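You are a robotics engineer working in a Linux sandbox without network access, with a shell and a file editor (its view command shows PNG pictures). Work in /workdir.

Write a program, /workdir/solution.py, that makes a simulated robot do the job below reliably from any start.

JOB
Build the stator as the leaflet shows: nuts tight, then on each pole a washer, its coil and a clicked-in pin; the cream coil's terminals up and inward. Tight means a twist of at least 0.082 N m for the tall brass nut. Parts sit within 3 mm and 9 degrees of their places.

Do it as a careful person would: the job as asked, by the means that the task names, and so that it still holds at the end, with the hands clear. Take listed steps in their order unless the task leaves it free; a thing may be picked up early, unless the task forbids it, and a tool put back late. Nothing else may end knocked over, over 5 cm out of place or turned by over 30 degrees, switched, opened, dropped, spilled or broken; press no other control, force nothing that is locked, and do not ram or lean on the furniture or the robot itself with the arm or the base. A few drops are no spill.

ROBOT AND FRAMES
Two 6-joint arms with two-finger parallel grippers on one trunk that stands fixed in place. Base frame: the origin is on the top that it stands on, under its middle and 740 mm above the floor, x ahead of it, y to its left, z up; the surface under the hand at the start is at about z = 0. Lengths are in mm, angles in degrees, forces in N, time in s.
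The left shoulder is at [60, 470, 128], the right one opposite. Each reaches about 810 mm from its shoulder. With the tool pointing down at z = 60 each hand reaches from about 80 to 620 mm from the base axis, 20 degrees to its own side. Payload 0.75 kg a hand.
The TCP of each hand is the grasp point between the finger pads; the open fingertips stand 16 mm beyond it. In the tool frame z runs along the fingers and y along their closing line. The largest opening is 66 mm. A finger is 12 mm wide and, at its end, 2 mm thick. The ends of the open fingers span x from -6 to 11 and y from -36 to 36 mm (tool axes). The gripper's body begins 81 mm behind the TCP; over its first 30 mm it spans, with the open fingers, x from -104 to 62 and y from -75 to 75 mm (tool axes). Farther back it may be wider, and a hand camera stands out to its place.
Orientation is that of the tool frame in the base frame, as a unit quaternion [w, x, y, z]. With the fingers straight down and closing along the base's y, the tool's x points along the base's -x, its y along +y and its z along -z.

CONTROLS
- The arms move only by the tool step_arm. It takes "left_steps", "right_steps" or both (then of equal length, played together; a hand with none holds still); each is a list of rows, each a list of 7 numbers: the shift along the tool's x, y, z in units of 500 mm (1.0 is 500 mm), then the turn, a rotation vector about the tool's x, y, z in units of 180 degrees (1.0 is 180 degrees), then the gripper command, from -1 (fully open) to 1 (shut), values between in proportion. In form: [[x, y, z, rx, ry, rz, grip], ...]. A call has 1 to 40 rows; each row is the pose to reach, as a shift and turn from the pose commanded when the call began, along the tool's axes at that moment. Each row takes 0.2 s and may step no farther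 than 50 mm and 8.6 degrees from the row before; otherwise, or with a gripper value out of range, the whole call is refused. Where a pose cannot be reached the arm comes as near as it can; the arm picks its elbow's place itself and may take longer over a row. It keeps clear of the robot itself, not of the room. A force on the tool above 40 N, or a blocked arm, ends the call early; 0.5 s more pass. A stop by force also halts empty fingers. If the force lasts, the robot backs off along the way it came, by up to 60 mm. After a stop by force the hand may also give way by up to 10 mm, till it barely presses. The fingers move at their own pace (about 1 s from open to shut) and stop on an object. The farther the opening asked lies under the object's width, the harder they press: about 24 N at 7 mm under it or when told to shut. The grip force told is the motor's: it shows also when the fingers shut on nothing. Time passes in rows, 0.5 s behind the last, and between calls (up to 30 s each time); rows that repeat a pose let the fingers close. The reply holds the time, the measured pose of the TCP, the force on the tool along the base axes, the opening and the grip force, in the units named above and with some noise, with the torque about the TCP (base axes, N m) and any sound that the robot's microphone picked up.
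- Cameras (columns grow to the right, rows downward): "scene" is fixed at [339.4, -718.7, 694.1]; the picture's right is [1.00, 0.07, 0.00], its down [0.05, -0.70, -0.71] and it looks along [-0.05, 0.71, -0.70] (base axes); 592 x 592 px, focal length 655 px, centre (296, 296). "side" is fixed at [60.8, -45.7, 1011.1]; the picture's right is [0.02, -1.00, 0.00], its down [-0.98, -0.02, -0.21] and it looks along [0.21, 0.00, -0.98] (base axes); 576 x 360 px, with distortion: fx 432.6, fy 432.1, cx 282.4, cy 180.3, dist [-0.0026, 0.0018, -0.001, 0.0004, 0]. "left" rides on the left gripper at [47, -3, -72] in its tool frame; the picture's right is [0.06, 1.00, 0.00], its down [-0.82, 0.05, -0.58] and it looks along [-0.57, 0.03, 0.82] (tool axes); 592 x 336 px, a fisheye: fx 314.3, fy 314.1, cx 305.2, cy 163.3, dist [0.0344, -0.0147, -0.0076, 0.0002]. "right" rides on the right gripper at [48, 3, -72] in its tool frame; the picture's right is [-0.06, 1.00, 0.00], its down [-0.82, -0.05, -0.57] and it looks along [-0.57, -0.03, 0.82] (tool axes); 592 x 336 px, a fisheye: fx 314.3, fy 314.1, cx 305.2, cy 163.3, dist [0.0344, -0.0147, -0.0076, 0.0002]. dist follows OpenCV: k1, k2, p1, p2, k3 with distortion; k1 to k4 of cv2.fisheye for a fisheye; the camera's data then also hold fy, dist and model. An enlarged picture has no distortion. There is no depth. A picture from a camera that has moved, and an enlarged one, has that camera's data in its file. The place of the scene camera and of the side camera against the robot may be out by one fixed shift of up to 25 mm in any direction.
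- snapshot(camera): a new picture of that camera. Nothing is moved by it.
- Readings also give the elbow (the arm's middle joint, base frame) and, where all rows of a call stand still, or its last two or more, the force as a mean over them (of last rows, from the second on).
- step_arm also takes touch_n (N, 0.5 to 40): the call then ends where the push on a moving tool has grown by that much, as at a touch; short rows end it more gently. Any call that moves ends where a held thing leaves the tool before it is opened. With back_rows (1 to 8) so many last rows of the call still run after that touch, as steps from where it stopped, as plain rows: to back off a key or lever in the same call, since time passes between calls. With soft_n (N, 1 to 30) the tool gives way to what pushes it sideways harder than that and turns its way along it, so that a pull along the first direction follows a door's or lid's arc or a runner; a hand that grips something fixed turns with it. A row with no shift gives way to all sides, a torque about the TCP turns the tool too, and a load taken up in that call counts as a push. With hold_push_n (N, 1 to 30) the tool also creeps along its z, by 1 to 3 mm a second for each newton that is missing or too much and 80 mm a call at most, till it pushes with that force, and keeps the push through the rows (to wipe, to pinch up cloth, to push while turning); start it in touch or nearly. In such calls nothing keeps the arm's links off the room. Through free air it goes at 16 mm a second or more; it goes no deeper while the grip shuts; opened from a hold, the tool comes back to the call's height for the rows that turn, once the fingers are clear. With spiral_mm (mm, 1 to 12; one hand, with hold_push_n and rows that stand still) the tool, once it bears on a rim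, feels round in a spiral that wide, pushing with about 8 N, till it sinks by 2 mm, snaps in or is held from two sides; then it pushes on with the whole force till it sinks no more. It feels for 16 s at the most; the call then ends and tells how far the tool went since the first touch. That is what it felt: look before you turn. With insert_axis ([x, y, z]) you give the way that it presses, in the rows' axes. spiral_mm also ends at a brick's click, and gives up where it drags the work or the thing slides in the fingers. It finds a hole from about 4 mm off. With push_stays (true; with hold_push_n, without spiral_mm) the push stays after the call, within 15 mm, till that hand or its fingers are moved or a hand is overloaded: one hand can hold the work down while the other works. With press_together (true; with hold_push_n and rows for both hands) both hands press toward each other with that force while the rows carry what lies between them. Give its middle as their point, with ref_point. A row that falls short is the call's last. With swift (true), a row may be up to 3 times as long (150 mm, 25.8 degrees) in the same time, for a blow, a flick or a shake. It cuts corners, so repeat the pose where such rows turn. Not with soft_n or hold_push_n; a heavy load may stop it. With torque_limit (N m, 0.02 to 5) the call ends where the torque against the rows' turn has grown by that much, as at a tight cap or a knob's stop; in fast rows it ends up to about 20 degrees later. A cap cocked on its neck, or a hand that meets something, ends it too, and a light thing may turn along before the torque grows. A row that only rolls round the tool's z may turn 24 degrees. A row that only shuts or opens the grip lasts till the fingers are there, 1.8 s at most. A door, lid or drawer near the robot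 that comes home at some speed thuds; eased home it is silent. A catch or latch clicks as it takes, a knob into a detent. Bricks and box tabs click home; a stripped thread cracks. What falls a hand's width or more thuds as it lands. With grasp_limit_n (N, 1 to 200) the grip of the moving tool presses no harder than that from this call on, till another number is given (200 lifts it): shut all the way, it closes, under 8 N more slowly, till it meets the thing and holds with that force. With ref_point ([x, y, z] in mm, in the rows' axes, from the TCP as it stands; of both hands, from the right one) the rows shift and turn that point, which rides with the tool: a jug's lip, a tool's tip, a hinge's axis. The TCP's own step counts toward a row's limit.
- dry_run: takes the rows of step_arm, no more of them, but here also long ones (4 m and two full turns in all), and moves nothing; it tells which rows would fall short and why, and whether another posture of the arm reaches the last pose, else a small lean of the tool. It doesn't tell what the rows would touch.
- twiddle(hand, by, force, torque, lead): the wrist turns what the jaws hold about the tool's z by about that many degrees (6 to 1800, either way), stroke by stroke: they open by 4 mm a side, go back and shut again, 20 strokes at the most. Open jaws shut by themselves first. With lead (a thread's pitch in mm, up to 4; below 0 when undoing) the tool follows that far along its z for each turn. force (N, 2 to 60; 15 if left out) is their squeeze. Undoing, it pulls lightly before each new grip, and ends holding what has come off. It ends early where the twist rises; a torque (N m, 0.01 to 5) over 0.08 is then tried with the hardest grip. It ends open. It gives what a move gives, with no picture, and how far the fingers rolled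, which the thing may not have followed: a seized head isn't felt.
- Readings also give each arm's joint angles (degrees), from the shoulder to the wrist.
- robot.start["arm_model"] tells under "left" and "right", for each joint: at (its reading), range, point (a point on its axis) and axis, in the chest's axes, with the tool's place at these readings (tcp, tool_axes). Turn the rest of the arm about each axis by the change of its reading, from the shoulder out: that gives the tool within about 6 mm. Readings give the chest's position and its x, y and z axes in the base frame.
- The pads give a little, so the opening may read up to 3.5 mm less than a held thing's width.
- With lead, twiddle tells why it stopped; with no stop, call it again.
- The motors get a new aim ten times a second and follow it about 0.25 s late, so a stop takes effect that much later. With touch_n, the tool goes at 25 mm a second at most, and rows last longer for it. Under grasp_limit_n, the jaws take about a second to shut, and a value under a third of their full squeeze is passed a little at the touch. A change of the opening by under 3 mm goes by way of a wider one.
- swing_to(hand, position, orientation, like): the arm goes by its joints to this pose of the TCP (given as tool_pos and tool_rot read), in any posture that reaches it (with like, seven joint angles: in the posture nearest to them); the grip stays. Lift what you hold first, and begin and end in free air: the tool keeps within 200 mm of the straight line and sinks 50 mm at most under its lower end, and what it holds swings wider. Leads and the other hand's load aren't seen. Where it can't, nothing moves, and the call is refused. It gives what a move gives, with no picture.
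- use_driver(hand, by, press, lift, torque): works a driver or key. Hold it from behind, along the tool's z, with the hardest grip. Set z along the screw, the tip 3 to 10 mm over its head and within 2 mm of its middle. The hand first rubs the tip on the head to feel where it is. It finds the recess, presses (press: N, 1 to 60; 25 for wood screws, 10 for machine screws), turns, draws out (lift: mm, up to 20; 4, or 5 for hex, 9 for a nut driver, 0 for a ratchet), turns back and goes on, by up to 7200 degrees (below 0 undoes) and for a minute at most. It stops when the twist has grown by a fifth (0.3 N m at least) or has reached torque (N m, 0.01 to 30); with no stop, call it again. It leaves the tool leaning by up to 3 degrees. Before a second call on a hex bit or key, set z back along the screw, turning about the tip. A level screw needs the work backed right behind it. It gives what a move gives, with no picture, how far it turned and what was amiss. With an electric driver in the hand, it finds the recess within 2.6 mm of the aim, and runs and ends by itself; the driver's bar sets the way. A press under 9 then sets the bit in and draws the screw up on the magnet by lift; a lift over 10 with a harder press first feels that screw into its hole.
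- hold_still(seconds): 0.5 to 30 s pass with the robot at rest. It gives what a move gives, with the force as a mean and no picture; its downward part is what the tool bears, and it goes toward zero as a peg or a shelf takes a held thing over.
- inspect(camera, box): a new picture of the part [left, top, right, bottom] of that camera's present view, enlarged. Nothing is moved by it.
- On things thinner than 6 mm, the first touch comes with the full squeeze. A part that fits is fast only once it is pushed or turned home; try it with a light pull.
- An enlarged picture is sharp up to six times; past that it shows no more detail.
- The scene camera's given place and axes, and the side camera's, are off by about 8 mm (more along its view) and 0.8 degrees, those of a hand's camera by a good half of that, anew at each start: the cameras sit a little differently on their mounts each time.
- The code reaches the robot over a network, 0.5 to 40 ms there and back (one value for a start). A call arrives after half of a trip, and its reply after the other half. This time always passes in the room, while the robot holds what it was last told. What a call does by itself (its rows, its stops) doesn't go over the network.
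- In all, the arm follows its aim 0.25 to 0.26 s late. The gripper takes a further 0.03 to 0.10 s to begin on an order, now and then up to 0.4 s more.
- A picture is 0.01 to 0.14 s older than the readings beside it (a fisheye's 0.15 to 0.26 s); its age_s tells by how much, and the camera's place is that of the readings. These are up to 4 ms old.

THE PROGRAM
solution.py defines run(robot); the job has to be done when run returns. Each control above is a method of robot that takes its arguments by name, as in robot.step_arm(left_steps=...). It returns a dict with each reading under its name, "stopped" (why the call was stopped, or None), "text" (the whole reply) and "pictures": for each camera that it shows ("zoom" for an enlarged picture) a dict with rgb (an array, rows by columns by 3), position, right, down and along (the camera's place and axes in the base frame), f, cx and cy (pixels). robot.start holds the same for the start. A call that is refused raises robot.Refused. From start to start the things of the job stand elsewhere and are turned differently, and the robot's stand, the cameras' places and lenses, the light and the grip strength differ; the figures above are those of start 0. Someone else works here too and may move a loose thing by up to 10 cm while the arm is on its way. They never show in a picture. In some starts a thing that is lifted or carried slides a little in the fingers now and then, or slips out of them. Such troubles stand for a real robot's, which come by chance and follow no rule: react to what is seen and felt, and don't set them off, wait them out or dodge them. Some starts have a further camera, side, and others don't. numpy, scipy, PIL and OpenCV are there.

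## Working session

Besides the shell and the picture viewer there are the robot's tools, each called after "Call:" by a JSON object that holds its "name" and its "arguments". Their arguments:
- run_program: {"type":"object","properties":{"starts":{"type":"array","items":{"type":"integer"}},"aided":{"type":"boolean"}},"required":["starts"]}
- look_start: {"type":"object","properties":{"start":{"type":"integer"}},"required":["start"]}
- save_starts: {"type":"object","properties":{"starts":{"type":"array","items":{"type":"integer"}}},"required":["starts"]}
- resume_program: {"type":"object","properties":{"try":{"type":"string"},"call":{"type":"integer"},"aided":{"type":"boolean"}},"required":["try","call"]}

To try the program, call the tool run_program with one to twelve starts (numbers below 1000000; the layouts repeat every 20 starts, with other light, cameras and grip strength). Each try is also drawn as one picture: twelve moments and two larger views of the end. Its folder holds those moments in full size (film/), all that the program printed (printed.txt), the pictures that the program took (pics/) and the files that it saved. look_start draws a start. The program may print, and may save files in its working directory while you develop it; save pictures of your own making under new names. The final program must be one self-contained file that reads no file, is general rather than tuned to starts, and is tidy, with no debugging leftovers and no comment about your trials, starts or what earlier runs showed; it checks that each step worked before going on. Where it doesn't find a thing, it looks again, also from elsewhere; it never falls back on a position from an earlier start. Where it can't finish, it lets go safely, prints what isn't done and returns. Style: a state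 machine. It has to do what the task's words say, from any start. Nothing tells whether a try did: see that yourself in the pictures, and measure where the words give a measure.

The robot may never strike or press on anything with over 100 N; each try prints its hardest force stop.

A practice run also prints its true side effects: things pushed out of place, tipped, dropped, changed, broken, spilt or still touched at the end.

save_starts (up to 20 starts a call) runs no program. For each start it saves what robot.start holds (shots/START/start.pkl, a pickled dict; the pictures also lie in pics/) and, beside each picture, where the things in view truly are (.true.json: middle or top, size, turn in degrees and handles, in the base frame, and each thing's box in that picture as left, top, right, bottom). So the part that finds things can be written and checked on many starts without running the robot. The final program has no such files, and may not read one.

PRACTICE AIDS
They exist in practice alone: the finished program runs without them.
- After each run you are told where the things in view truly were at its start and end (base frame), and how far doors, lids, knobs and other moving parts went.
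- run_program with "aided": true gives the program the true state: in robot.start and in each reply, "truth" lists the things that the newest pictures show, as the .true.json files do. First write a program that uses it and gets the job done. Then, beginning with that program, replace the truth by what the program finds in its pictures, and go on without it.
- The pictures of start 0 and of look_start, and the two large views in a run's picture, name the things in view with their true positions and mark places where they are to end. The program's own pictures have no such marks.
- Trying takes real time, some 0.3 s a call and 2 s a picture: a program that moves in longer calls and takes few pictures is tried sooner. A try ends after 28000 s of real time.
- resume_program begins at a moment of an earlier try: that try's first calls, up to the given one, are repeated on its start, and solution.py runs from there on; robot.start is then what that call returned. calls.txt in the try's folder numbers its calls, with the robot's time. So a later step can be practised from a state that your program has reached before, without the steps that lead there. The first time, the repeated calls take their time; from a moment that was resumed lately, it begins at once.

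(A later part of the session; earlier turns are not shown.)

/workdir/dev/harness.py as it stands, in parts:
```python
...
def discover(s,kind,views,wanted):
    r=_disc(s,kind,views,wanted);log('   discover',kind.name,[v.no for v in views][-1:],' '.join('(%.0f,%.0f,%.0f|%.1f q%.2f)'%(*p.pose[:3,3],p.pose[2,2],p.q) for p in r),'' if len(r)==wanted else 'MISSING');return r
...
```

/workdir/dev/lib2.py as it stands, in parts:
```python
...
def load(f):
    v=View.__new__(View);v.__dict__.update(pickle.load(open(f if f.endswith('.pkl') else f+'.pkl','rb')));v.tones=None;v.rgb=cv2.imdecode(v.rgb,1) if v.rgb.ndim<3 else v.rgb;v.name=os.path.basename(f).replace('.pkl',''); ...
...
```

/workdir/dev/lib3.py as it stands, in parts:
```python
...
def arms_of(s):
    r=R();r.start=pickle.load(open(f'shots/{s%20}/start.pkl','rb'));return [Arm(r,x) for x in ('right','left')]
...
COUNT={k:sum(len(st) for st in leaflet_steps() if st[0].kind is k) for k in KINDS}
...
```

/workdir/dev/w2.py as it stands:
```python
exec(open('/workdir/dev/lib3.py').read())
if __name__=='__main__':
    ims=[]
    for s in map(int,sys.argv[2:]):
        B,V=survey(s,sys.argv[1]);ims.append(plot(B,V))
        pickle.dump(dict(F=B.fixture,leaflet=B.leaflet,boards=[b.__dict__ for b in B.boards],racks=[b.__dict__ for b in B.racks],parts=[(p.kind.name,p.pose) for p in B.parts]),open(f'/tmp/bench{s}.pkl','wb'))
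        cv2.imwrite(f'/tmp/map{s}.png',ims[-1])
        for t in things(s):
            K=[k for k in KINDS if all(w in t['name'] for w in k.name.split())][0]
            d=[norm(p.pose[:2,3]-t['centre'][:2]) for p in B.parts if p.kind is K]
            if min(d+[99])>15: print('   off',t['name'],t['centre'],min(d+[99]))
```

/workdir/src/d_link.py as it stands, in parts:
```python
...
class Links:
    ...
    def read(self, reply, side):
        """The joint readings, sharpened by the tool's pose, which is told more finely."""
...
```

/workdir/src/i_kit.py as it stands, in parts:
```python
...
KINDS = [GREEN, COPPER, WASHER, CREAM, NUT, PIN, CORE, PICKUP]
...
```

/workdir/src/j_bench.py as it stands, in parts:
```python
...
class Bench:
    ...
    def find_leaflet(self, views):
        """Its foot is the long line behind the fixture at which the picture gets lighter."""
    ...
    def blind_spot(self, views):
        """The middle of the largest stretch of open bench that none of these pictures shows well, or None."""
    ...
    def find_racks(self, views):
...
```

```bash
cd /workdir; cat src/j_bench.py src/f_arm.py
```

```text
# ---------------------------------------------------------------------------------------------
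# The bench: what is known to stand on it, and how things are found in pictures.
# ---------------------------------------------------------------------------------------------

LEAFLET_HALF, LEAFLET_LEAN, RACK_Z = 215.0, 25.0, 13.0
WOOD = ((24, 38), (0.3, 1), (0.35, 9))
SURE = 0.5  # share of a shape's edges that must be seen for it to count as found


def leaning(foot, half):
    """A board that leans away from the robot on this foot line."""
    return Block(foot @ turn(y=LEAFLET_LEAN) @ shift(50, 0, 170), (50, half, 170))


def resting(pose, about=None, shifts=(1.5, 1.5, 0.8), turns=(1.5, 1.5, 4)):
    """The doubt about a pose that lies level: in the room's axes, about its origin or another point."""
    return spread(shifts, turns, inv(pose) @ shift(*(pose[:3, 3] if about is None else about)))


def within(tones, tint):
    return np.all([(tones[..., k] >= low) & (tones[..., k] <= high) for k, (low, high) in enumerate(tint)], 0)


def chart(views, layer, xs, ys, z):
    """A map at the height z of some layer of the pictures, each cell from the one that sees it most steeply."""
    cells = np.stack(np.broadcast_arrays(xs[:, None], ys, z), -1).astype(float)
    best, out = np.zeros(cells.shape[:2]), np.zeros(cells.shape[:2], np.float32)
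    for view in views:
        pixels = view.pixels(cells)
        steep = view.shows(pixels, 15) * unit(view.pose[:3, 3] - cells)[..., 2]
        values = layer(view, lambda image: cv2.remap(np.float32(image), np.float32(pixels), None, cv2.INTER_LINEAR))
        out, best = np.where(steep > best, values, out), np.maximum(steep, best)
    return out


def blobs(view, kind, mask):
    """The patches in a mask that are about a kind's size: how well each is seen, and its ray in the room."""
    scale = view.f[0] / view.pose[2, 3]
    if kind is not WASHER:
        mask = cv2.morphologyEx(mask, cv2.MORPH_OPEN, np.ones((int(2 * scale) + 1,) * 2, np.uint8))
    mask = cv2.morphologyEx(mask, cv2.MORPH_CLOSE, np.ones((int(3 * scale) + 1,) * 2, np.uint8))
    _, _, boxes, middles = cv2.connectedComponentsWithStats(mask)
    for box, middle in zip(boxes[1:], middles[1:]):
        ray = view.pose[:3, :3] @ view.rays(middle)
        area = box[4] / (ray[2] * scale * kind.size) ** 2
        whole = view.shows(middle + lattice((-1, 1), (-1, 1)) * kind.size * scale * 0.5).mean()
        if 0.05 < area < 5 and whole > 0.5:
            yield -ray[2] * whole * min(area, 0.5) ** 0.3, ray


def agreement(view, kind, pose, mask):
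    """Up to 1, as a mask is set within the part's outline and clear round it."""
    inside = np.zeros_like(mask)
    cv2.fillConvexPoly(inside, cv2.convexHull(np.int32(view.pixels(carry(pose, kind.shape.samples[::3, :3])))), 1)
    around = cv2.dilate(inside, np.ones((int(5 * view.f[0] / view.pose[2, 3]) * 2 + 1,) * 2, np.uint8)) > inside
    contrast = mask[inside > 0].sum() / (inside.sum() + 1) - 1.5 * mask[around].sum() / (around.sum() + 1)
    return np.clip(0.3 + contrast / (0.2 if kind is WASHER else 0.4), 0, 1)


class Bench:
    def __init__(self, arms):
        self.arms, self.parts, self.racks, self.false_finds, self.hints = arms, [], [], [], {}
        self.fixture, self.core, self.clutter = None, None, 75.0
        self.leaflet, self.boards = None, [leaning(shift(400), 900)]

    def seat_pose(self, seat):
        return (self.core.pose if seat.on_core else self.fixture) @ seat.place

    def furniture(self):
        fixture = [] if self.fixture is None else [block.moved(self.fixture) for block in FIXTURE_BLOCKS]
        return TRUNK + self.boards + self.racks + fixture

    def blocks(self, skip=None):
        return self.furniture() + [block for part in self.parts if part is not skip for block in part.blocks()]

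    def blockers(self, point, skip=None):
        """The shapes that may hide something near a point."""
        shapes = [(part.kind.shape, part.pose) for part in self.parts
                  if part is not skip and norm(part.pose[:3, 3] - point) < part.kind.size + 65]
        for rack in self.racks:
            if rack.distance(point) < 10:
                slab = Shape(1)
                slab.solid(oblong(*rack.half[:2]), -rack.half[2], rack.half[2])
                shapes.append((slab, rack.pose))
        return shapes + [(FIXTURE, self.fixture)] * int(norm(self.fixture[:3, 3] - point) < 140)

    def grounds(self, point):
        """Heights of the level tops on which a thing at this place may lie."""
        tops = self.racks + [block.moved(self.fixture) for block in FIXTURE_BLOCKS[:3]]
        tops += self.core.blocks() if self.core else []
        sure, maybe = 0.0, []
        for block in tops:
            top, off = block.pose[2, 3] + block.half[2], block.distance(np.r_[point[:2], block.pose[2, 3]])
            sure = max(sure, top) if off < -2 else sure
            maybe += [top] * int(off < 4)
        return [top for top in [0.0] + maybe if top >= sure]

    def find_leaflet(self, views):
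        """Its foot is the long line behind the fixture at which the picture gets lighter."""
        def rise(view, lookup):
            light = cv2.blur(lookup(np.log(view.rgb.mean(2) + 8)), (3, 3))
            return np.pad(np.clip(light[6:] - light[:-6], -0.2, 0.2), ((3, 3), (0, 0)))

        xs, ys = self.fixture[0, 3] + np.arange(66, 300, 2.0), self.fixture[1, 3] + np.arange(-400, 400, 2.0)
        rises, best = chart(views, rise, xs, ys, 3.0), 0.08
        for yaw in np.arange(-10, 10.5):
            rows = np.arange(len(xs))[:, None] - np.tan(yaw * RAD) * (np.arange(len(ys)) - len(ys) / 2)
            lines = cv2.blur(rises[np.clip(np.round(rows).astype(int), 0, len(xs) - 1), np.arange(len(ys))],
                             (int(LEAFLET_HALF - 5), 3), borderType=cv2.BORDER_CONSTANT)
            row, column = np.unravel_index(lines.argmax(), lines.shape)
            if lines.max() > best:
                best, self.leaflet = lines.max(), shift(xs[0] + 2 * rows[row, column], ys[column]) @ turn(z=yaw)
        if self.leaflet is not None:
            beyond = [leaning(shift(470, self.fixture[1, 3] + side * 730), 300) for side in (1, -1)]
            self.boards = [leaning(self.leaflet, LEAFLET_HALF), leaning(shift(680), 900), *beyond]

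    def blind_spot(self, views):
        """The middle of the largest stretch of open bench that none of these pictures shows well, or None."""
        cells = lattice(np.arange(40, 600, 8), self.fixture[1, 3] + np.arange(-350, 351, 8), [10])
        blocks = self.furniture() + [post(110, 0, 30, *arm.links.shoulder[:2]) for arm in self.arms]
        blind = np.min([block.distance(cells) for block in blocks], 0) > 0
        if self.leaflet is not None:
            blind &= carry(inv(self.leaflet), cells)[:, 0] < 20
        for view in views:
            blind &= ~view.shows(view.pixels(cells), 25) | (unit(view.pose[:3, 3] - cells)[:, 2] < 0.7)
        cells = cells[blind]
        return cells[(norm(cells - cells[:, None]) < 70).sum(1).argmax()] if len(cells) else None

    def find_racks(self, views):
        xs, ys = np.arange(0, 640, 2.0), self.fixture[1, 3] + np.arange(-420, 380, 2.0)
        wood = chart(views, lambda view, lookup: lookup(within(self.tones(view), WOOD)), xs, ys, RACK_Z) > 0.5
        wood = cv2.morphologyEx(np.uint8(wood), cv2.MORPH_CLOSE, np.ones((6, 6), np.uint8))
        wood = cv2.morphologyEx(wood, cv2.MORPH_OPEN, cv2.getStructuringElement(cv2.MORPH_ELLIPSE, (11, 11)))
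        for contour in cv2.findContours(wood, cv2.RETR_EXTERNAL, cv2.CHAIN_APPROX_SIMPLE)[0]:
            (column, row), (wide, long), angle = cv2.minAreaRect(contour)
            if max(wide, long) > 40:
                pose = shift(xs[0] + 2 * row, ys[0] + 2 * column, RACK_Z / 2) @ turn(z=-angle)
                self.racks.append(Block(pose, (long + 1, wide + 1, RACK_Z / 2)))

    def tones(self, view):
        """Hue, saturation and brightness against the table's own colour; brightness is -1 off the bench."""
        if view.tones is None:
            eye = view.pose[:3, 3]
            rays = view.rays(np.stack(np.meshgrid(*map(np.arange, view.size)), -1)) @ view.pose[:3, :3].T
            points = eye + rays * (eye[2] / np.maximum(-rays[..., 2:], 0.05))
            bench = view.free & (np.abs(points[..., :2] - [320, self.fixture[1, 3]]) < [340, 480]).all(-1)
            for block in [post(110, -1, 1, *arm.links.shoulder[:2]) for arm in self.arms] + TRUNK[:1]:
                bench &= block.distance(points) > 0.1
            if self.leaflet is not None:
                back = inv(self.leaflet @ turn(y=LEAFLET_LEAN))
                start, ends = carry(back, eye), carry(back, points)
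                hits = start + (ends - start) * (start[0] / np.minimum(start[0] - ends[..., :1], -1e-6))
                bench &= (ends[..., 0] < 0) | (np.abs(hits[..., 1]) > LEAFLET_HALF)
            image = cv2.GaussianBlur(view.rgb, (0, 0), 1).astype(np.float32)
            view.tones = cv2.cvtColor(image / np.float32(np.median(image[bench | ~bench.any()], 0) + 1), cv2.COLOR_RGB2HSV)
            view.tones[..., 0] = wrap(view.tones[..., 0])
            view.tones[~bench, 2] = -1
        return view.tones

    def tinted(self, view, kind):
        """Where a picture has a kind's tint and no known part accounts for it."""
        tones, scale = self.tones(view).copy(), view.f[0] / view.pose[2, 3]
        if kind is PICKUP:
            around = cv2.medianBlur(np.uint8(np.clip(np.abs(tones[..., 2]) * 100, 20, 255)), int(25 * scale) * 2 + 1)
            tones[..., 2] *= 100 / around
        mask = np.uint8(within(tones, kind.tint))
        for part in self.parts:
            for block in part.blocks() if part.kind is not CORE else ():
                corners = carry(inv(view.pose), Block(block.pose, block.half + 1.5).corners())
                if corners[:, 2].min() > 20:
                    cv2.fillConvexPoly(mask, cv2.convexHull(np.int32(view.project(corners))), 0)
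        return mask

    def recognise(self, view, kind, guesses, reach, skip=None):
        """The best fit of a kind near guesses that all lie level in the same way, told from its lookalikes."""
        blockers = self.blockers(guesses[0][:3, 3], skip)
        fit = locate(view, kind.shape, guesses, resting(guesses[0]), reach, blockers)
        if fit.quality > SURE - 0.15:
            others = [locate(view, kind.shape, [fit.pose @ twin], spread(0.7, 1), 0, blockers) for twin in kind.lookalikes]
            fit = max([fit] + others, key=lambda fit: fit.quality)
        return fit

    def identify(self, view, kind, ray, reach, skip=None):
        """The best fit of a kind that rests somewhere along a ray; unusual rests count for less."""
        eye, best = view.pose[:3, 3], Fit(EYE)
        for k, rest in enumerate(kind.rests):
            for top in (0.0, BASE_Z, RACK_Z, PLATE_Z, BOSS_Z, CORE_Z):
                point = eye + ray * (top + carry(rest, kind.middle)[2] - eye[2]) / ray[2]
                in_slot = kind is WASHER and k == 0
                if top == 0 if in_slot else np.abs(np.array(self.grounds(point)) - top).min() < 2:
                    guesses = [shift(*(point - carry(pose, kind.middle))) @ pose for pose in kind.stances(rest, 15)]
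                    fit = self.recognise(view, kind, guesses, reach, skip)
                    fit.quality *= 0.9 ** min(k, 2) * min(1.0, fit.share + 0.15)
                    best = fit if fit.quality > best.quality else best
            if best.quality > 0.8:
                break
        return best

    def sweep_for_core(self, view):
        view = view.around(view.size / 2, view.size)
        pixels = lattice(*[np.linspace(0.17, 0.83, 4) * size for size in view.size])
        rays = view.rays(pixels) @ view.pose[:3, :3].T
        points = view.pose[:3, 3] + rays * ((6 - view.pose[2, 3]) / np.minimum(rays[:, 2:], -0.3))
        guesses = [shift(*point) @ turn(z=yaw) for point in points for yaw in np.arange(0, 72, 9)]
        return self.recognise(view, CORE, guesses, 60)

    def sightings(self, kind, views, most):
        """Fits of a kind wherever these pictures suggest one, each with its picture."""
        if kind is CORE:
            return [(fit, view) for fit, view in zip(map(self.sweep_for_core, views), views) if fit.share > 0.6]
        masks = {view: self.tinted(view, kind) for view in views}
        patches = [(worth, ray, view) for view in views for worth, ray in blobs(view, kind, masks[view])]
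        sightings, sure = [], np.zeros((0, 3))
        for _, ray, view in sorted(patches, key=lambda patch: -patch[0])[:most]:
            if (norm(np.cross(sure - view.pose[:3, 3], ray)) > 0.7 * kind.size).all():
                pixel, scale = view.pixels(view.pose[:3, 3] + ray), view.f[0] / (view.pose[2, 3] - CORE_Z)
                fit = self.identify(view.around(pixel, scale * (1.6 * kind.size + 12)), kind, ray, 0.45 * kind.size + 2)
                sightings.append((fit, view))
                if fit.quality * agreement(view, kind, fit.pose, masks[view]) > SURE + 0.22:
                    sure = np.vstack([sure, carry(fit.pose, kind.middle)])
        return sightings

    def is_new(self, kind, pose):
        point = carry(pose, kind.middle)
        taken = clearance(point[None, None], [block for part in self.parts for block in part.blocks()])[0] < 3
        return not taken and sum(other is kind and norm(point - at) < 8 for other, at in self.false_finds) < 2

    def discover(self, kind, views, wanted):
        """Adds up to so many parts of a kind that these pictures show and that were not known.
        The best sighting that is too doubtful is kept as a hint."""
        sightings, found = self.sightings(kind, views, 10 * wanted + 16), []
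        self.hints.pop(kind, None)
        while len(found) < wanted:
            sightings = [(fit, view) for fit, view in sightings if fit.quality > 0.2 and self.is_new(kind, fit.pose)]
            if not sightings:
                break
            masks = {view: kind.tint and self.tinted(view, kind) for view in {view for _, view in sightings}}
            worth = [fit.quality * (agreement(view, kind, fit.pose, masks[view]) if kind.tint else 1)
                     for fit, view in sightings]
            pose = sightings[np.argmax(worth)][0].pose
            if max(worth) <= SURE:
                self.hints[kind] = pose[:3, 3]
                break
            found.append(Part(kind, pose))
            found[-1].q=max(worth)
            self.add(found[-1])
        return found

    def add(self, part):
        """A washer that stands on edge near the table tells of a rack round its foot."""
        self.parts.append(part)
        foot = np.r_[part.pose[:2, 3], RACK_Z / 2]
        if part.kind is WASHER and abs(part.pose[2, 2]) > 0.9 and all(rack.distance(foot) > 0 for rack in self.racks):
            self.racks.append(Block(shift(*foot) @ turn(z=heading(part.pose[:, 0])), (17, 22, RACK_Z / 2)))

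    def examine(self, view, part):
        """Where a close picture shows a loose part that was last seen about there, or None."""
        kind, middle = part.kind, carry(part.pose, part.kind.middle)
        guesses = [shift(*middle) @ turn(z=yaw) @ shift(*-middle) @ part.pose for yaw in (0, -12, 12, -24, 24)]
        fit = self.recognise(view, kind, guesses, 9, part)
        if fit.quality < SURE + 0.2:
            other = self.identify(view, kind, unit(middle - view.pose[:3, 3]), 14, part)
            fit = other if other.quality > fit.quality else fit
        return kind.nearest_twin(fit.pose, part.pose) if fit.quality > SURE and fit.share > 0.4 else None


# ---------------------------------------------------------------------------------------------
# One arm: moves that allow for its soft, sticky joints, and pictures from its hand.
# ---------------------------------------------------------------------------------------------

STIFFNESS = np.array([2.6, 4.6, 4.2, 1.55, 2.2, 0.15])  # N m for a degree
DROOP = np.array([0, 0.18, 0.09, 0.5, 0.55, 0])  # degrees for a N m of the arm's own weight
FRICTION = np.array([0.15, 1.1, 0.45, 0.2, 0.22, 0.22])  # degrees that an order leads a moving joint
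RIPPLE = np.array([0.09, 0.15, 0.25, 0.17, 0.2, 0.17])  # degrees by which that lead varies
HEAVY = np.array([0, 1, 1, 0, 0, 0])  # joints that creep on under a lead
STRENGTH = 11.4  # N m that the shoulder can be trusted to lift
JOINT_SETS = np.array(list(itertools.product((0, 1), repeat=6)), float)
ROW_UNITS = np.repeat([500.0, 180.0], 3)
FINGER_X, FINGER_Z, OPEN = 3.0, 15.0, 66.0
PAD = np.array([2.5, 0.0, 10.0])


class Stuck(Exception):
    """A step cannot go on as planned."""


def finger_corners(width, back=-60.0):
    """Corners of both fingers in the tool's frame, from their tips back to z = back."""
    tip = np.array([[-2, 0, FINGER_Z], [8, 0, FINGER_Z], [8, 1.6, FINGER_Z], [-2, 1.6, FINGER_Z]])
    slope = np.array([[-0.37, 0.1, -1], [0.2, 0.1, -1], [0.2, 0.44, -1], [-0.37, 0.44, -1]])
    corners = np.vstack([tip, tip + slope * (FINGER_Z - back)]) + [0, width / 2, 0]
    return corners, corners * [1, -1, 1]


class Arm:
    def __init__(self, robot, side):
        self.robot, self.side, self.links = robot, side, Links(robot.start, side)
        self.clicks, self.tried = 0, []
        self.note(robot.start)
        self.lens = View(robot.start["pictures"][side])
        self.told_mount = inv(self.links.tool(self.q)) @ self.lens.pose
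        self.offset, self.mount = np.zeros(6), self.told_mount
        self.order, self.in_step, self.opening = self.q.copy(), False, OPEN
        self.weight, self.balance, self.leads = 0.0, PAD, np.array([-FRICTION, FRICTION])

    def note(self, reply):
        self.q = self.links.read(reply, self.side)
        self.width = reply[self.side + "_grip_width"]
        self.force, self.moment = np.array(reply[self.side + "_force"]), np.array(reply[self.side + "_moment"])
        self.stopped = reply["stopped"] or ("out of reach" if "out of reach" in reply["text"] else None)
        self.clicks += any(sound in reply["text"].partition("heard:")[2][:60] for sound in ("snap", "click"))

    def confirm(self):
        if self.stopped:
            raise Stuck(f"the {self.side} arm was stopped: {self.stopped}")

    def twist(self, readings=3):
        """The torque against a turn about the tool's z, as the mean of some readings at rest."""
        total = 0.0
        for _ in range(readings):
            self.note(self.robot.hold_still(seconds=0.5))
            total -= self.moment @ self.links.tool(self.q)[:3, 2]
        return total / readings

    def pose(self, q=None):
        return self.links.tool((self.q if q is None else q) + self.offset)

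    def solve(self, pose):
        q, spare = self.links.solve(pose)
        return q - self.offset, spare

    def own_torques(self, q):
        """What the arm's own weight asks of each joint, in N m; the shoulder's is negative."""
        axes, places, pose = self.links.chain(q)
        masses = [(places[..., 1:3, :].mean(-2), 0.8, 2), (places[..., 2:4, :].mean(-2), 0.75, 3),
                  (pose[..., :3, :] @ (-12, 0, -125, 1), 0.95, 6)]
        return sum((axes * np.cross(at[..., None, :] - places, UP)).sum(-1) * (np.arange(6) < n) * kg * 9.81e-3
                   for at, kg, n in masses)

    def rest_order(self, q, force=(0, 0, 0)):
        """The order that holds the joints at q in the middle of their friction, pushing with a force."""
        axes, places, pose = self.links.chain(q)
        loads = [(PAD, force), (self.balance, UP * self.weight)]
        torques = sum(axes * np.cross(carry(pose, at) - places, load) for at, load in loads).sum(1) * 1e-3
        return q + self.own_torques(q) * DROOP + torques / STIFFNESS

    def lead(self, way):
        """By how much the orders must lead joints that move this way (-1 to 1; 0 stays)."""
        return self.leads.mean(0) + way * np.diff(self.leads, axis=0)[0] / 2

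    def learn_leads(self, way, took):
        for row, sign in zip(self.leads, (-1, 1)):
            row += 0.35 * (took - row) * (way == sign)
            row[:] = np.clip(row, sign * FRICTION - 2.5 * RIPPLE, sign * FRICTION + 2.5 * RIPPLE)

    def play(self, orders, **options):
        """Sends joint orders, one a row, with more rows put in where a step would be too long."""
        fine = [self.order]
        for order in orders:
            step = gap(self.links.tool(fine[-1]), self.links.tool(order))
            count = int(max(norm(step[:3]) / 46, norm(step[3:]) / 8)) + 1
            if np.array_equal(order[:5], fine[-1][:5]):
                count = int(abs(order[5] - fine[-1][5]) / 23.5) + 1
            fine += list(np.linspace(fine[-1], order, count + 1)[1:])
        poses = self.links.tool(np.array(fine))
        first = 0
        while first < len(fine) - 1:
            rows = []
            for pose in poses[first + 1:first + 41]:
                rows.append(np.r_[gap(poses[first], pose) / ROW_UNITS, 1 - self.opening / (OPEN / 2)].tolist())
                if np.abs(rows[-1][:6]).max() > 0.9 or norm(rows[-1][3:6]) > 0.9:
                    break
            first += len(rows)
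            self.note(self.robot.step_arm(**{self.side + "_steps": rows}, **options))
            self.order = fine[first]
            if self.stopped:
                self.lose_step()
                return False
        return True

    def lose_step(self):
        """After a move that the robot ended or made by itself, its standing order is only a guess."""
        self.order, self.in_step = self.rest_order(self.q), False

    def regain_step(self):
        """In free air: gives the robot an absolute order, on which later rows can build."""
        order = self.rest_order(self.q)
        pose = self.links.tool(order)
        self.note(self.robot.swing_to(
            hand=self.side, position=pose[:3, 3].tolist(), like=np.insert(order, 2, 0).tolist(),
            orientation=np.roll(Rotation.from_matrix(pose[:3, :3]).as_quat(), 1).tolist()))
        self.order, self.in_step = order, True

    def follow(self, path, rest=True, force=(0, 0, 0), **options):
        """Leads the joints along a path of readings, a row for each, and lets them come to rest."""
        path = np.array(path)
        ways = np.tanh(np.diff(path, axis=0, prepend=[self.q]) / 0.03)
        orders = [self.rest_order(q, force) + self.lead(way) for q, way in zip(path, ways)]
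        orders += [orders[-1]] * 2
        if rest:
            orders.append(self.rest_order(path[-1]) + self.lead(0.3 * ways[-1]))
        return self.play(orders, **options)

    def line(self, goal, pace=20.0, **options):
        """A straight move of the tool, by `pace` mm a row."""
        start = self.pose()
        step = gap(start, goal)
        count = int(max(norm(step[:3]) / pace, norm(step[3:]) / min(6, pace / 2))) + 1
        poses = np.array([start @ nudge(step * k / count) for k in range(1, count + 1)])
        return self.follow(self.solve(poses)[0], **options)

    def miss(self, goal, point, slack, axes):
        """How far a point of the tool is off its goal, in units of slack, and its slope by the joints."""
        pose = self.pose()
        slope = self.links.jacobian(self.q + self.offset)
        slope[:3] += np.cross(slope[3:].T, pose[:3, :3] @ point).T * RAD
        miss = np.r_[carry(goal, point) - carry(pose, point), pose[:3, :3] @ gap(pose, goal)[3:]]
        weigh = np.kron(np.eye(2), axes.T) / np.array(slack)[:, None]
        return weigh @ miss, weigh @ slope

    def surest_step(self, miss, slope, caution=1.0):
        """The joint step that closes a miss with as little as may be of the joints' stick and slip."""
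        slopes = slope * JOINT_SETS[1:, None]
        normal = slopes.transpose(0, 2, 1) @ slopes + 0.02 * np.eye(6)
        steps = np.linalg.solve(normal, (miss @ slopes)[..., None])[..., 0]
        cost = norm(steps @ slope.T - miss) ** 2 + caution * JOINT_SETS[1:] @ (RIPPLE ** 2 * (slope ** 2).sum(0) + 0.05)
        return steps[cost.argmin()]

    def inch(self, goal, point, slack, axes=np.eye(3), force=None, caution=1.0, rows=1):
        """A short move towards a goal by few joints: in free air, or pushing on with a force."""
        step = self.surest_step(*self.miss(goal, point, slack, axes), caution)
        way, push = np.sign(step), np.zeros(3) if force is None else force
        orders = [self.rest_order(self.q + step * k / rows, push) + self.lead(way) for k in range(1, rows + 1)]
        orders += orders[-1:]
        if force is not None:
            return self.play(orders)
        if self.play(orders + [orders[-1], orders[-1] - 0.7 * way * FRICTION * HEAVY]):
            self.learn_leads(way, orders[-1] - self.rest_order(self.q))
        return not self.stopped

    def relax(self):
        """Takes the strain off the joints, so that they stay where they are."""
        self.play([self.rest_order(self.q) + self.lead(0)])

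    def settle(self, goal, point=PAD, slack=(0.6, 0.6, 0.6, 1, 1, 1), axes=np.eye(3), rounds=12):
        """Inches on until the point lies within slack of its goal; the slack grows a little with each try."""
        for k in range(rounds):
            if np.abs(self.miss(goal, point, slack, axes)[0]).max() < 1 + 0.05 * k:
                return True
            if not self.inch(goal, point, slack, axes, caution=0.15):
                break
        return False

    def roll(self, angle, pace=23.0, **options):
        """Turns the tool about its own z by the last joint alone."""
        rolls = np.linspace(0, angle, int(abs(angle) / pace) + 2)[1:] * self.links.sign
        return self.play(self.order + rolls[:, None] * np.eye(6)[5], **options)

    def feel(self, way):
        """Lets a held part that bears on a rim feel for its hole, pressing along a direction of the room."""
        axis = self.links.tool(self.order)[:3, :3].T @ way
        self.play([self.order] * 3, hold_push_n=5, spiral_mm=3, insert_axis=axis.tolist())
        self.lose_step()

    def fingers(self, opening, **options):
        self.opening = float(np.clip(opening, 0, OPEN))
        self.play([self.order] * 2, **options)

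    def look(self, points, margin=0.0):
        """A picture from the hand, enlarged on these points of the room and so many mm round them."""
        pose = self.pose() @ self.mount
        points = carry(inv(pose), points)
        pixels = self.lens.project(np.vstack([points + [x, y, 0] for x, y in lattice(*[(-margin, margin)] * 2)]))
        side = int(np.clip(np.ptp(pixels, axis=0).max(), 56, self.lens.size.min()))
        corner = np.clip((pixels.min(0) + pixels.max(0) - side) / 2, 0, self.lens.size - side).astype(int)
        view = View(self.robot.inspect(camera=self.side, box=np.r_[corner, corner + side].tolist())["pictures"]["zoom"])
        view.pose, view.q = pose, self.q
        self.mask_fingers(view)
        return view

    def mask_fingers(self, view, margin=0.6):
        mask = np.zeros(view.rgb.shape[:2], np.uint8)
        for corners in finger_corners(self.width):
            rim = np.linspace(corners[:4], corners[4:], 25)
            rim = carry(inv(self.mount), np.linspace(rim, np.roll(rim, 1, 1), 4).reshape(-1, 3))
            pixels = np.clip(view.project(rim[rim[:, 2] > 8]), -20000, 20000)
            cv2.fillConvexPoly(mask, cv2.convexHull(np.round(pixels).astype(np.int32)), 1)
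        view.free = cv2.distanceTransform(1 - mask, cv2.DIST_L2, 3) > 1.5 + margin * view.f[0] / 90
```

```bash
cd /workdir; cat > /tmp/rss.py <<'E'
import resource,sys
sys.argv=['x','023','3']
exec(open('/workdir/dev/w2.py').read())
print('rss',resource.getrusage(0).ru_maxrss//1024)
E
python3 /tmp/rss.py; python3 -c "
import numpy,cv2,resource
from scipy.spatial.transform import Rotation
from scipy.optimize import linear_sum_assignment
print(resource.getrusage(0).ru_maxrss//1024)"; head -30 src/a_geom.py; cat dev/sum.py
```

```text
3 33s gre 92,74 cop 78,72 was 92,76,73,71,63 cre 82 nut 90,86 pin 82,78,74,74,66 cor 85 pic 85
rss 356
89
import copy
import enum
import itertools

import cv2
import numpy as np
from scipy.optimize import linear_sum_assignment
from scipy.spatial.transform import Rotation

cv2.setNumThreads(1)

# ---------------------------------------------------------------------------------------------
# Frames: 4 x 4 matrices in mm. Small moves are 6-vectors: shift in mm, then turn in degrees.
# ---------------------------------------------------------------------------------------------

RAD = np.pi / 180
EYE = np.eye(4)
UP = np.array([0.0, 0.0, 1.0])


def frame(rot=None, pos=(0, 0, 0)):
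    out = np.eye(4)
    if rot is not None:
        out[:3, :3] = rot
    out[:3, 3] = pos
    return out


def shift(x=0.0, y=0.0, z=0.0):
    return frame(None, (x, y, z))
import sys,glob,re
# per grasp: kind letter, arm, then marks: s stage, m miss, f feel, ! settle failed, ? weak fit, + regrip on seat
for d in sorted(glob.glob(f'/workdir/runs/{sys.argv[1]}_start*'),key=lambda d:int(d.split('start')[1])):
    if len(sys.argv)>2 and d.split('start')[1] not in sys.argv[2:]: continue
    out=[];last=None;miss=0;L=open(d+'/log.txt').read().split('\n')
    for l in L:
        if m:=re.match(r'#(\d+) t\d+ cpu(\d+) FETCH (\w+).*? (left|right) .*seat(-?\d+) lean(\d+) try(\d+)',l):
            key=(m[3],m[5]);miss=0;cpu=m[2]
            out.append(('+' if key==last else ' %s#%s'%(m[3][:3],m[1]))+m[4][0].upper()+('s' if 'stage' in l else ''));last=key
        elif m:=re.search(r'CARRY.*miss(\d+)',l):
            if int(m[1])>miss: out.append('m');miss=int(m[1])
        elif 'settle False' in l: out.append('!')
        elif l.startswith('   feel'): out.append('f')
        elif 'TROUBLE' in l: out.append('[T]')
        elif ' SEARCH' in l: out.append('[S%s]'%l.split()[0])
        elif (m:=re.match(r'   (load|examine|onseat|base).* q(\d\.\d+)',l)) and float(m[2])<0.6: out.append('?'+m[1][0])
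        elif l.startswith('END'): out.append(' '+l+' cpu'+cpu)
        elif 'Traceback' in l: out.append(' CRASH')
        elif 'heard' in l and 'snap' not in l: out.append('[%s]'%l.split('heard:')[1][:12])
    print(d.split('start')[1],''.join(out))
```

```bash
cd /workdir; cat > /tmp/rss.py <<'E'
import resource,sys
exec(open('/workdir/dev/lib3.py').read())
r=lambda:resource.getrusage(0).ru_maxrss//1024
print(r())
s=3
V=[load(f) for f in sorted(glob.glob(f'runs/023_start{s}/s??.pkl'))];print(len(V),V[0].rgb.shape,r())
B=Bench(arms_of(s));B.fixture=V[0].F;B.find_leaflet(V);print(r());B.blind_spot(V);print('blind',r());B.find_racks(V);print(r())
for k in KINDS:
    t=time.time();B.discover(k,V,COUNT[k]);print(k.name,r(),time.time()-t)
E
python3 /tmp/rss.py; cat src/c_view.py src/d_link.py
```

```text
105
12 (592, 592, 3) 121
138
blind 138
239
green coil 239 0.43623852729797363
copper coil 239 6.382889986038208
washer 239 1.136500597000122
cream coil 239 3.6695473194122314
nut 239 1.8134522438049316
pin 239 1.4903249740600586
core 318 11.146411180496216
pickup 318 6.186570644378662
# ---------------------------------------------------------------------------------------------
# Pictures, and fitting a shape's edges to one.
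# ---------------------------------------------------------------------------------------------

BINS = 16


class View:
    """One picture with its lens. Points and poses are given in the camera's own frame."""

    def __init__(self, picture):
        self.rgb = np.ascontiguousarray(picture["rgb"])
        self.size = np.array(self.rgb.shape[1::-1])
        self.f = np.array([picture["f"], picture.get("fy", picture["f"])])
        self.centre = np.array([picture["cx"], picture["cy"]]) - 0.5
        self.fisheye = np.array(picture["dist"], float) if picture.get("model") == "fisheye" else None
        axes = np.array([picture["right"], picture["down"], picture["along"]]).T
        self.pose = frame(Rotation.from_matrix(axes).as_matrix(), picture["position"])
        self.free = np.ones(self.rgb.shape[:2], bool)
        self.slopes, self.maps, self.tones = {}, {}, None

    def around(self, pixel, half):
        """The part of the picture within so many pixels of one."""
        part = copy.copy(self)
        (left, top), (right, bottom) = (np.clip(np.round(pixel + side * half), 0, self.size).astype(int) for side in (-1, 1))
        part.rgb, part.free = self.rgb[top:bottom, left:right], self.free[top:bottom, left:right]
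        part.size, part.centre = np.array(part.rgb.shape[1::-1]), self.centre - (left, top)
        part.slopes, part.maps, part.tones = {}, {}, None
        return part

    def pixels(self, points):
        """Where points of the room lie in the picture."""
        return self.project(carry(inv(self.pose), points))

    def project(self, points):
        points = np.asarray(points, float)
        flat = points[..., :2] / np.maximum(points[..., 2:], 1e-3)
        if self.fisheye is not None:
            radius = np.maximum(norm(flat), 1e-9)
            angle = np.arctan(radius)
            flat = flat * (angle * np.polyval(np.r_[self.fisheye[::-1], 1], angle ** 2) / radius)[..., None]
        return self.centre + self.f * flat

    def rays(self, pixels):
        flat = (np.asarray(pixels, float) - self.centre) / self.f
        if self.fisheye is not None:
            angle = radius = np.maximum(norm(flat), 1e-9)
            for _ in range(5):
                angle = radius / np.polyval(np.r_[self.fisheye[::-1], 1], angle ** 2)
            flat = flat * (np.tan(np.minimum(angle, 1.5)) / radius)[..., None]
        return unit(np.concatenate([flat, np.ones(flat.shape[:-1] + (1,))], -1))

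    def shows(self, pixels, border=3):
        inside = ((pixels >= border) & (pixels <= self.size - 1 - border)).all(-1)
        cells = np.clip(np.round(pixels), 0, self.size - 1).astype(int)
        return inside & self.free[cells[..., 1], cells[..., 0]]

    def slope(self, level):
        """Slopes of brightness and of two hues, in a picture halved `level` times."""
        if level not in self.slopes:
            r, g, b = np.sqrt(self.rgb.astype(np.float32) + 8).transpose(2, 0, 1)
            image = cv2.merge([(r + g + b) / 3, r - g, (r + g) / 2 - b])
            for _ in range(level):
                image = cv2.pyrDown(image)
            image = cv2.GaussianBlur(image, (0, 0), 0.6 if level else 1.0)
            self.slopes[level] = [cv2.Sobel(image, cv2.CV_32F, 1 - k, k, scale=0.125) for k in (0, 1)]
        return self.slopes[level]

    def edge_maps(self, level):
        """For each direction: how much each pixel looks like an edge that gets lighter that way,
        and after those, how much like an edge across that direction of any kind."""
        if level not in self.maps:
            gx, gy = self.slope(level)
            xx, xy, yy = (gx * gx).sum(2), (gx * gy).sum(2), (gy * gy).sum(2)
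            power = xx + yy
            around = cv2.GaussianBlur(power, (0, 0), 2.5)
            strength = power / (power + around + 0.08 ** 2)
            angle = 0.5 * np.arctan2(2 * xy, xx - yy)
            signed, plain = [], []
            for k in range(BINS):
                way = 2 * np.pi * k / BINS
                if k < BINS // 2:
                    plain.append(strength * np.cos(angle - way) ** 12)
                lighter = gx[..., 0] * np.cos(way) + gy[..., 0] * np.sin(way) > 0
                signed.append(plain[k % (BINS // 2)] * lighter * 1.3)
            maps = np.array([cv2.GaussianBlur(m.astype(np.float32), (0, 0), 0.8) for m in signed + plain])
            maps[:, ~self.free[::2 ** level, ::2 ** level]] = 0.1
            self.maps[level] = np.pad(maps, ((0, 0), (1, 1), (1, 1)), constant_values=0.1)
        return self.maps[level]


class Outline:
    """The samples of a shape that a view shows at a pose, with their places in the picture."""

    def __init__(self, view, shape, pose, blockers=(), most=700):
        rows = shape.seen_from(inv(pose)[:3, 3])
        points = carry(pose, rows[:, :3])
        keep = (points[:, 2] > 20) & view.shows(view.project(points))
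        self.share = keep.sum() / max(len(keep), 1)
        rows, points = rows[keep], points[keep]
        for other, place in blockers:
            keep = ~other.hides(inv(place)[:3, 3], carry(inv(place), points))
            rows, points = rows[keep], points[keep]
        length = norm(np.cross(rows[:, 3:6] @ pose[:3, :3].T, unit(points)))
        rows = rows[length > 0.25]
        if len(rows) > most:
            rows = rows[np.linspace(0, len(rows) - 1, most).astype(int)]
        self.view, self.rows, self.tone = view, rows, rows[:, 13]
        self.move(pose)

    def move(self, pose):
        """Pixels, normals (towards the lighter side, if known) and their change with a small move."""
        view, rows, rot = self.view, self.rows, pose[:3, :3]
        points = carry(pose, rows[:, :3])
        self.pixels = view.project(points)
        lens = np.stack([view.project(points + 0.01 * e) - self.pixels for e in np.eye(3)], -1) @ rot / 0.01
        along = unit(np.einsum("nij,nj->ni", lens, rows[:, 3:6]))
        self.normals = np.c_[-along[:, 1], along[:, 0]] * np.where(self.tone < 0, -1, 1)[:, None]
        self.change = np.concatenate([lens, np.cross(rows[:, None, :3], lens) * RAD], -1)

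    def score(self, level, offsets):
        """Mean edge evidence for each set of pixel offsets (sets x samples x 2)."""
        maps = self.view.edge_maps(level)
        bins = np.round(np.arctan2(self.normals[:, 1], self.normals[:, 0]) * BINS / (2 * np.pi)).astype(int)
        bins = np.where(self.tone != 0, bins % BINS, BINS + bins % (BINS // 2))
        cells = ((self.pixels.astype(np.float32) + offsets) * np.float32(0.5 ** level) + np.float32(1.5))
        cells = cells.astype(np.int32)
        _, rows, columns = maps.shape
        index = (bins * rows + np.clip(cells[..., 1], 0, rows - 1)) * columns + np.clip(cells[..., 0], 0, columns - 1)
        return maps.ravel()[index].mean(-1)

    def nearest_edges(self, reach):
        """Distance along each normal to the likeliest edge nearby, and how clear that edge is."""
        steps = np.arange(-reach - 1, reach + 1.1, 0.5)
        along = np.c_[self.normals[:, 1], -self.normals[:, 0]]
        gx, gy = self.view.slope(0)
        sx = sy = 0
        for side in (-1.5, 0, 1.5):
            at = ((self.pixels + side * along)[:, None] + steps[:, None] * self.normals[:, None]).astype(np.float32)
            sx = sx + cv2.remap(gx, at, None, cv2.INTER_LINEAR) / 3
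            sy = sy + cv2.remap(gy, at, None, cv2.INTER_LINEAR) / 3
        nx, ny = self.normals.T[:, :, None, None]
        across, skew = sx * nx + sy * ny, norm(sx * ny - sy * nx)
        height = norm(across)
        middle = height[:, 1:-1]
        clear = np.maximum(middle - 1.5 * skew[:, 1:-1], 0)
        clear *= (middle >= height[:, :-2]) & (middle > height[:, 2:])
        clear *= (self.tone == 0)[:, None] | (across[:, 1:-1, 0] > 0)
        clear = clear ** 2 / (clear ** 2 + 0.07 ** 2 + (0.3 * height.max(1, keepdims=True)) ** 2)
        best = (clear / (1 + (2 * steps[1:-1] / reach) ** 2)).argmax(1)
        rows = np.arange(len(best))
        a, b, c = (height[rows, best + k] for k in range(3))
        peak = np.clip(0.25 * (a - c) / np.minimum(a - 2 * b + c, -1e-9), -0.25, 0.25)
        return steps[best + 1] + peak, clear[rows, best]


class Fit:
    """A shape's pose; how many of its edge samples, and what share of them, lie in the picture;
    and quality: the share of those at which an edge was found."""

    def __init__(self, pose, quality=0.0, count=0, share=0.0, info=None):
        self.pose, self.quality, self.count, self.share = pose, quality, count, share
        self.info = np.zeros((6, 6)) if info is None else info


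def search(view, shape, pose, cov, blockers=(), tries=500):
    """Random search, from coarse to fine, for the pose within cov that lies best on edges."""
    rng = np.random.default_rng(0)
    root = np.linalg.cholesky(cov + 1e-8 * np.eye(6))
    mean, width = np.zeros(6), np.eye(6)
    line = Outline(view, shape, pose, blockers, most=220)
    if len(line.rows) < 12:
        return pose
    extent = norm(np.ptp(line.pixels, axis=0))
    for _ in range(14):
        line.move(pose @ nudge(root @ mean))
        steps = rng.standard_normal((tries, 6)) @ width.T
        steps[0] = 0
        offsets = (steps @ (line.change @ root).reshape(-1, 6).T).astype(np.float32).reshape(tries, -1, 2)
        wander = np.sqrt((offsets[:40] ** 2).mean())
        level = int(np.clip(np.log2(min(wander / 2, extent / 35)), 0, 3))
        score = line.score(level, offsets) - 0.002 * ((mean + steps) ** 2).sum(1)
        best = steps[np.argsort(-score)[:tries // 25]]
        weight = np.linspace(2, 0, len(best)) ** 2
        centre = weight @ best / weight.sum()
        mean = mean + centre
        width = np.linalg.cholesky(0.75 * np.cov((best - centre).T) + 0.2 * width @ width.T + 1e-9 * np.eye(6))
        if wander < 1.0:
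            break
    return pose @ nudge(root @ mean)


def refine(view, shape, pose, cov, blockers=(), prior=None):
    """Robust least squares on the distances to nearby edges, held towards the prior pose by cov."""
    prior = pose if prior is None else prior
    stiff = np.linalg.inv(cov + 1e-8 * np.eye(6))
    for k, reach in enumerate((5, 4, 3, 2, 2, 2)):
        if k in (0, 3):
            line = Outline(view, shape, pose, blockers)
        if len(line.rows) < 12:
            return Fit(pose)
        line.move(pose)
        miss, clear = line.nearest_edges(reach)
        slope = np.einsum("ni,nij->nj", line.normals, line.change)
        step = np.zeros(6)
        for _ in range(3):
            weight = clear / (1 + ((miss - slope @ step) / (0.4 * reach)) ** 2) ** 2
            info = slope.T * weight @ slope * 0.5
            step = np.linalg.solve(info + stiff, 0.5 * slope.T @ (weight * miss) + stiff @ gap(pose, prior))
        pose = pose @ nudge(step)
    found = np.minimum(2.5 * clear, 1) * (np.abs(miss - slope @ step) < 1.2)
    return Fit(pose, float(found.mean()), len(found), line.share, info)


def slide(view, shape, pose, reach, blockers=()):
    """The best level shift of a pose within reach (mm), by trying all; also its score."""
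    line = Outline(view, shape, pose, blockers, most=200)
    if len(line.rows) < 12:
        return pose, 0.0
    ways = view.pose[:2, :3]
    scale = view.f[0] / norm(carry(pose, line.rows[:, :3].mean(0)))
    level = int(np.clip(np.log2(min(reach * scale / 8, norm(np.ptp(line.pixels, axis=0)) / 35)), 0, 3))
    steps = np.linspace(-reach, reach, 2 * min(int(reach * scale / 2 ** level) + 1, 22) + 1)
    moves = np.stack(np.meshgrid(steps, steps), -1).reshape(-1, 2) @ ways
    change = line.change[..., :3].reshape(-1, 3).astype(np.float32)
    score = line.score(level, ((moves @ pose[:3, :3]).astype(np.float32) @ change.T).reshape(len(moves), -1, 2))
    return shift(*moves[score.argmax()]) @ pose, float(score.max()) * min(1.0, 0.3 + line.share)


# ---------------------------------------------------------------------------------------------
# An arm's links. Joint values are 6-vectors in degrees; all functions also take stacks of them.
# ---------------------------------------------------------------------------------------------

JOINTS = [0, 1, 3, 4, 5, 6]


def hinge(axis, angles):
    c, s = np.cos(angles * RAD), np.sin(angles * RAD)
    i, j = (axis + 1) % 3, (axis + 2) % 3
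    out = np.zeros(np.shape(angles) + (3, 3))
    out[..., axis, axis] = 1
    out[..., i, i], out[..., i, j], out[..., j, i], out[..., j, j] = c, -s, s, c
    return out


class Links:
    """Waist, shoulder, elbow and a wrist whose three axes meet; the left arm mirrors the right."""

    def __init__(self, start, side):
        model = start["arm_model"][side]
        points = np.array(model["point"])[JOINTS]
        upper = points[2] - points[1]
        self.sign = np.sign(model["axis"][0][2])
        self.limits = np.array(model["range"])[JOINTS]
        self.shoulder = points[1] + start["chest position"]
        self.upper, self.fore, self.hand = norm(upper), norm(points[4] - points[2]), norm(model["tcp"] - points[4])
        self.crook = wrap(np.arctan2(upper @ np.cross(model["axis"][1], UP), upper[2]) / RAD - model["at"][1])

    def chain(self, q):
        """The joints' axes and places, and the tool's pose."""
        q = np.moveaxis(np.asarray(q, float), -1, 0)
        waist = hinge(2, self.sign * q[0])
        fore = waist @ hinge(1, q[1] + q[2])
        bent = fore @ hinge(2, self.sign * q[3]) @ hinge(1, q[4])
        elbow = self.shoulder + self.upper * (waist @ hinge(1, q[1] + self.crook))[..., 2]
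        wrist = elbow + self.fore * fore[..., 2]
        pose = np.zeros(q.shape[1:] + (4, 4))
        pose[..., :3, :3] = bent @ hinge(2, self.sign * q[5])
        pose[..., :3, 3] = wrist + self.hand * bent[..., 2]
        pose[..., 3, 3] = 1
        axes = [self.sign * waist[..., 2], waist[..., 1], waist[..., 1],
                self.sign * fore[..., 2], bent[..., 1], self.sign * bent[..., 2]]
        places = [self.shoulder + 0 * elbow] * 2 + [elbow] + [wrist] * 3
        return np.stack(axes, -2), np.stack(places, -2), pose

    def tool(self, q):
        return self.chain(q)[2]

    def jacobian(self, q):
        """The tool's shift and turn, along the base's axes, for a degree of each joint."""
        axes, places, pose = self.chain(q)
        return np.vstack([np.cross(axes, pose[:3, 3] - places).T * RAD, axes.T])

    def solve(self, pose):
        """Joint values for a pose, elbow up, and by how many mm it lies within the arm's stretch."""
        reach = pose[..., :3, 3] - self.hand * pose[..., :3, 2] - self.shoulder
        waist, span = np.arctan2(reach[..., 1], reach[..., 0]) / RAD, norm(reach)
        bend = np.arccos(np.clip((span ** 2 - self.upper ** 2 - self.fore ** 2) / (2 * self.upper * self.fore), -1, 1))
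        lift = np.arctan2(norm(reach[..., :2]), reach[..., 2])
        lift = (lift - np.arctan2(self.fore * np.sin(bend), self.upper + self.fore * np.cos(bend))) / RAD
        rest = hinge(1, -lift - bend / RAD) @ hinge(2, -waist) @ pose[..., :3, :3]
        q = [self.sign * waist, lift - self.crook, bend / RAD + self.crook,
             self.sign * np.arctan2(rest[..., 1, 2], rest[..., 0, 2]) / RAD,
             np.arccos(np.clip(rest[..., 2, 2], -1, 1)) / RAD,
             self.sign * np.arctan2(rest[..., 2, 1], -rest[..., 2, 0]) / RAD]
        return np.stack(q, -1), self.upper + self.fore - span

    def slack(self, q):
        """Degrees from the nearest joint limit."""
        return np.minimum(q - self.limits[:, 0], self.limits[:, 1] - q).min(-1)

    def read(self, reply, side):
        """The joint readings, sharpened by the tool's pose, which is told more finely."""
        q = np.array(reply[side + "_joint angles"])[JOINTS]
        rot = Rotation.from_quat(np.roll(reply[side + "_tool_rot"], -1))
        pose = self.tool(q)
        miss = np.r_[reply[side + "_tool_pos"] - pose[:3, 3],
                     (rot * Rotation.from_matrix(pose[:3, :3].T)).as_rotvec() / RAD]
        weight = np.repeat([10.0, 20.0], 3)
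        slope = self.jacobian(q) * weight[:, None]
        return q + np.linalg.solve(slope.T @ slope + np.eye(6) / 0.03 ** 2, slope.T @ (miss * weight))
```

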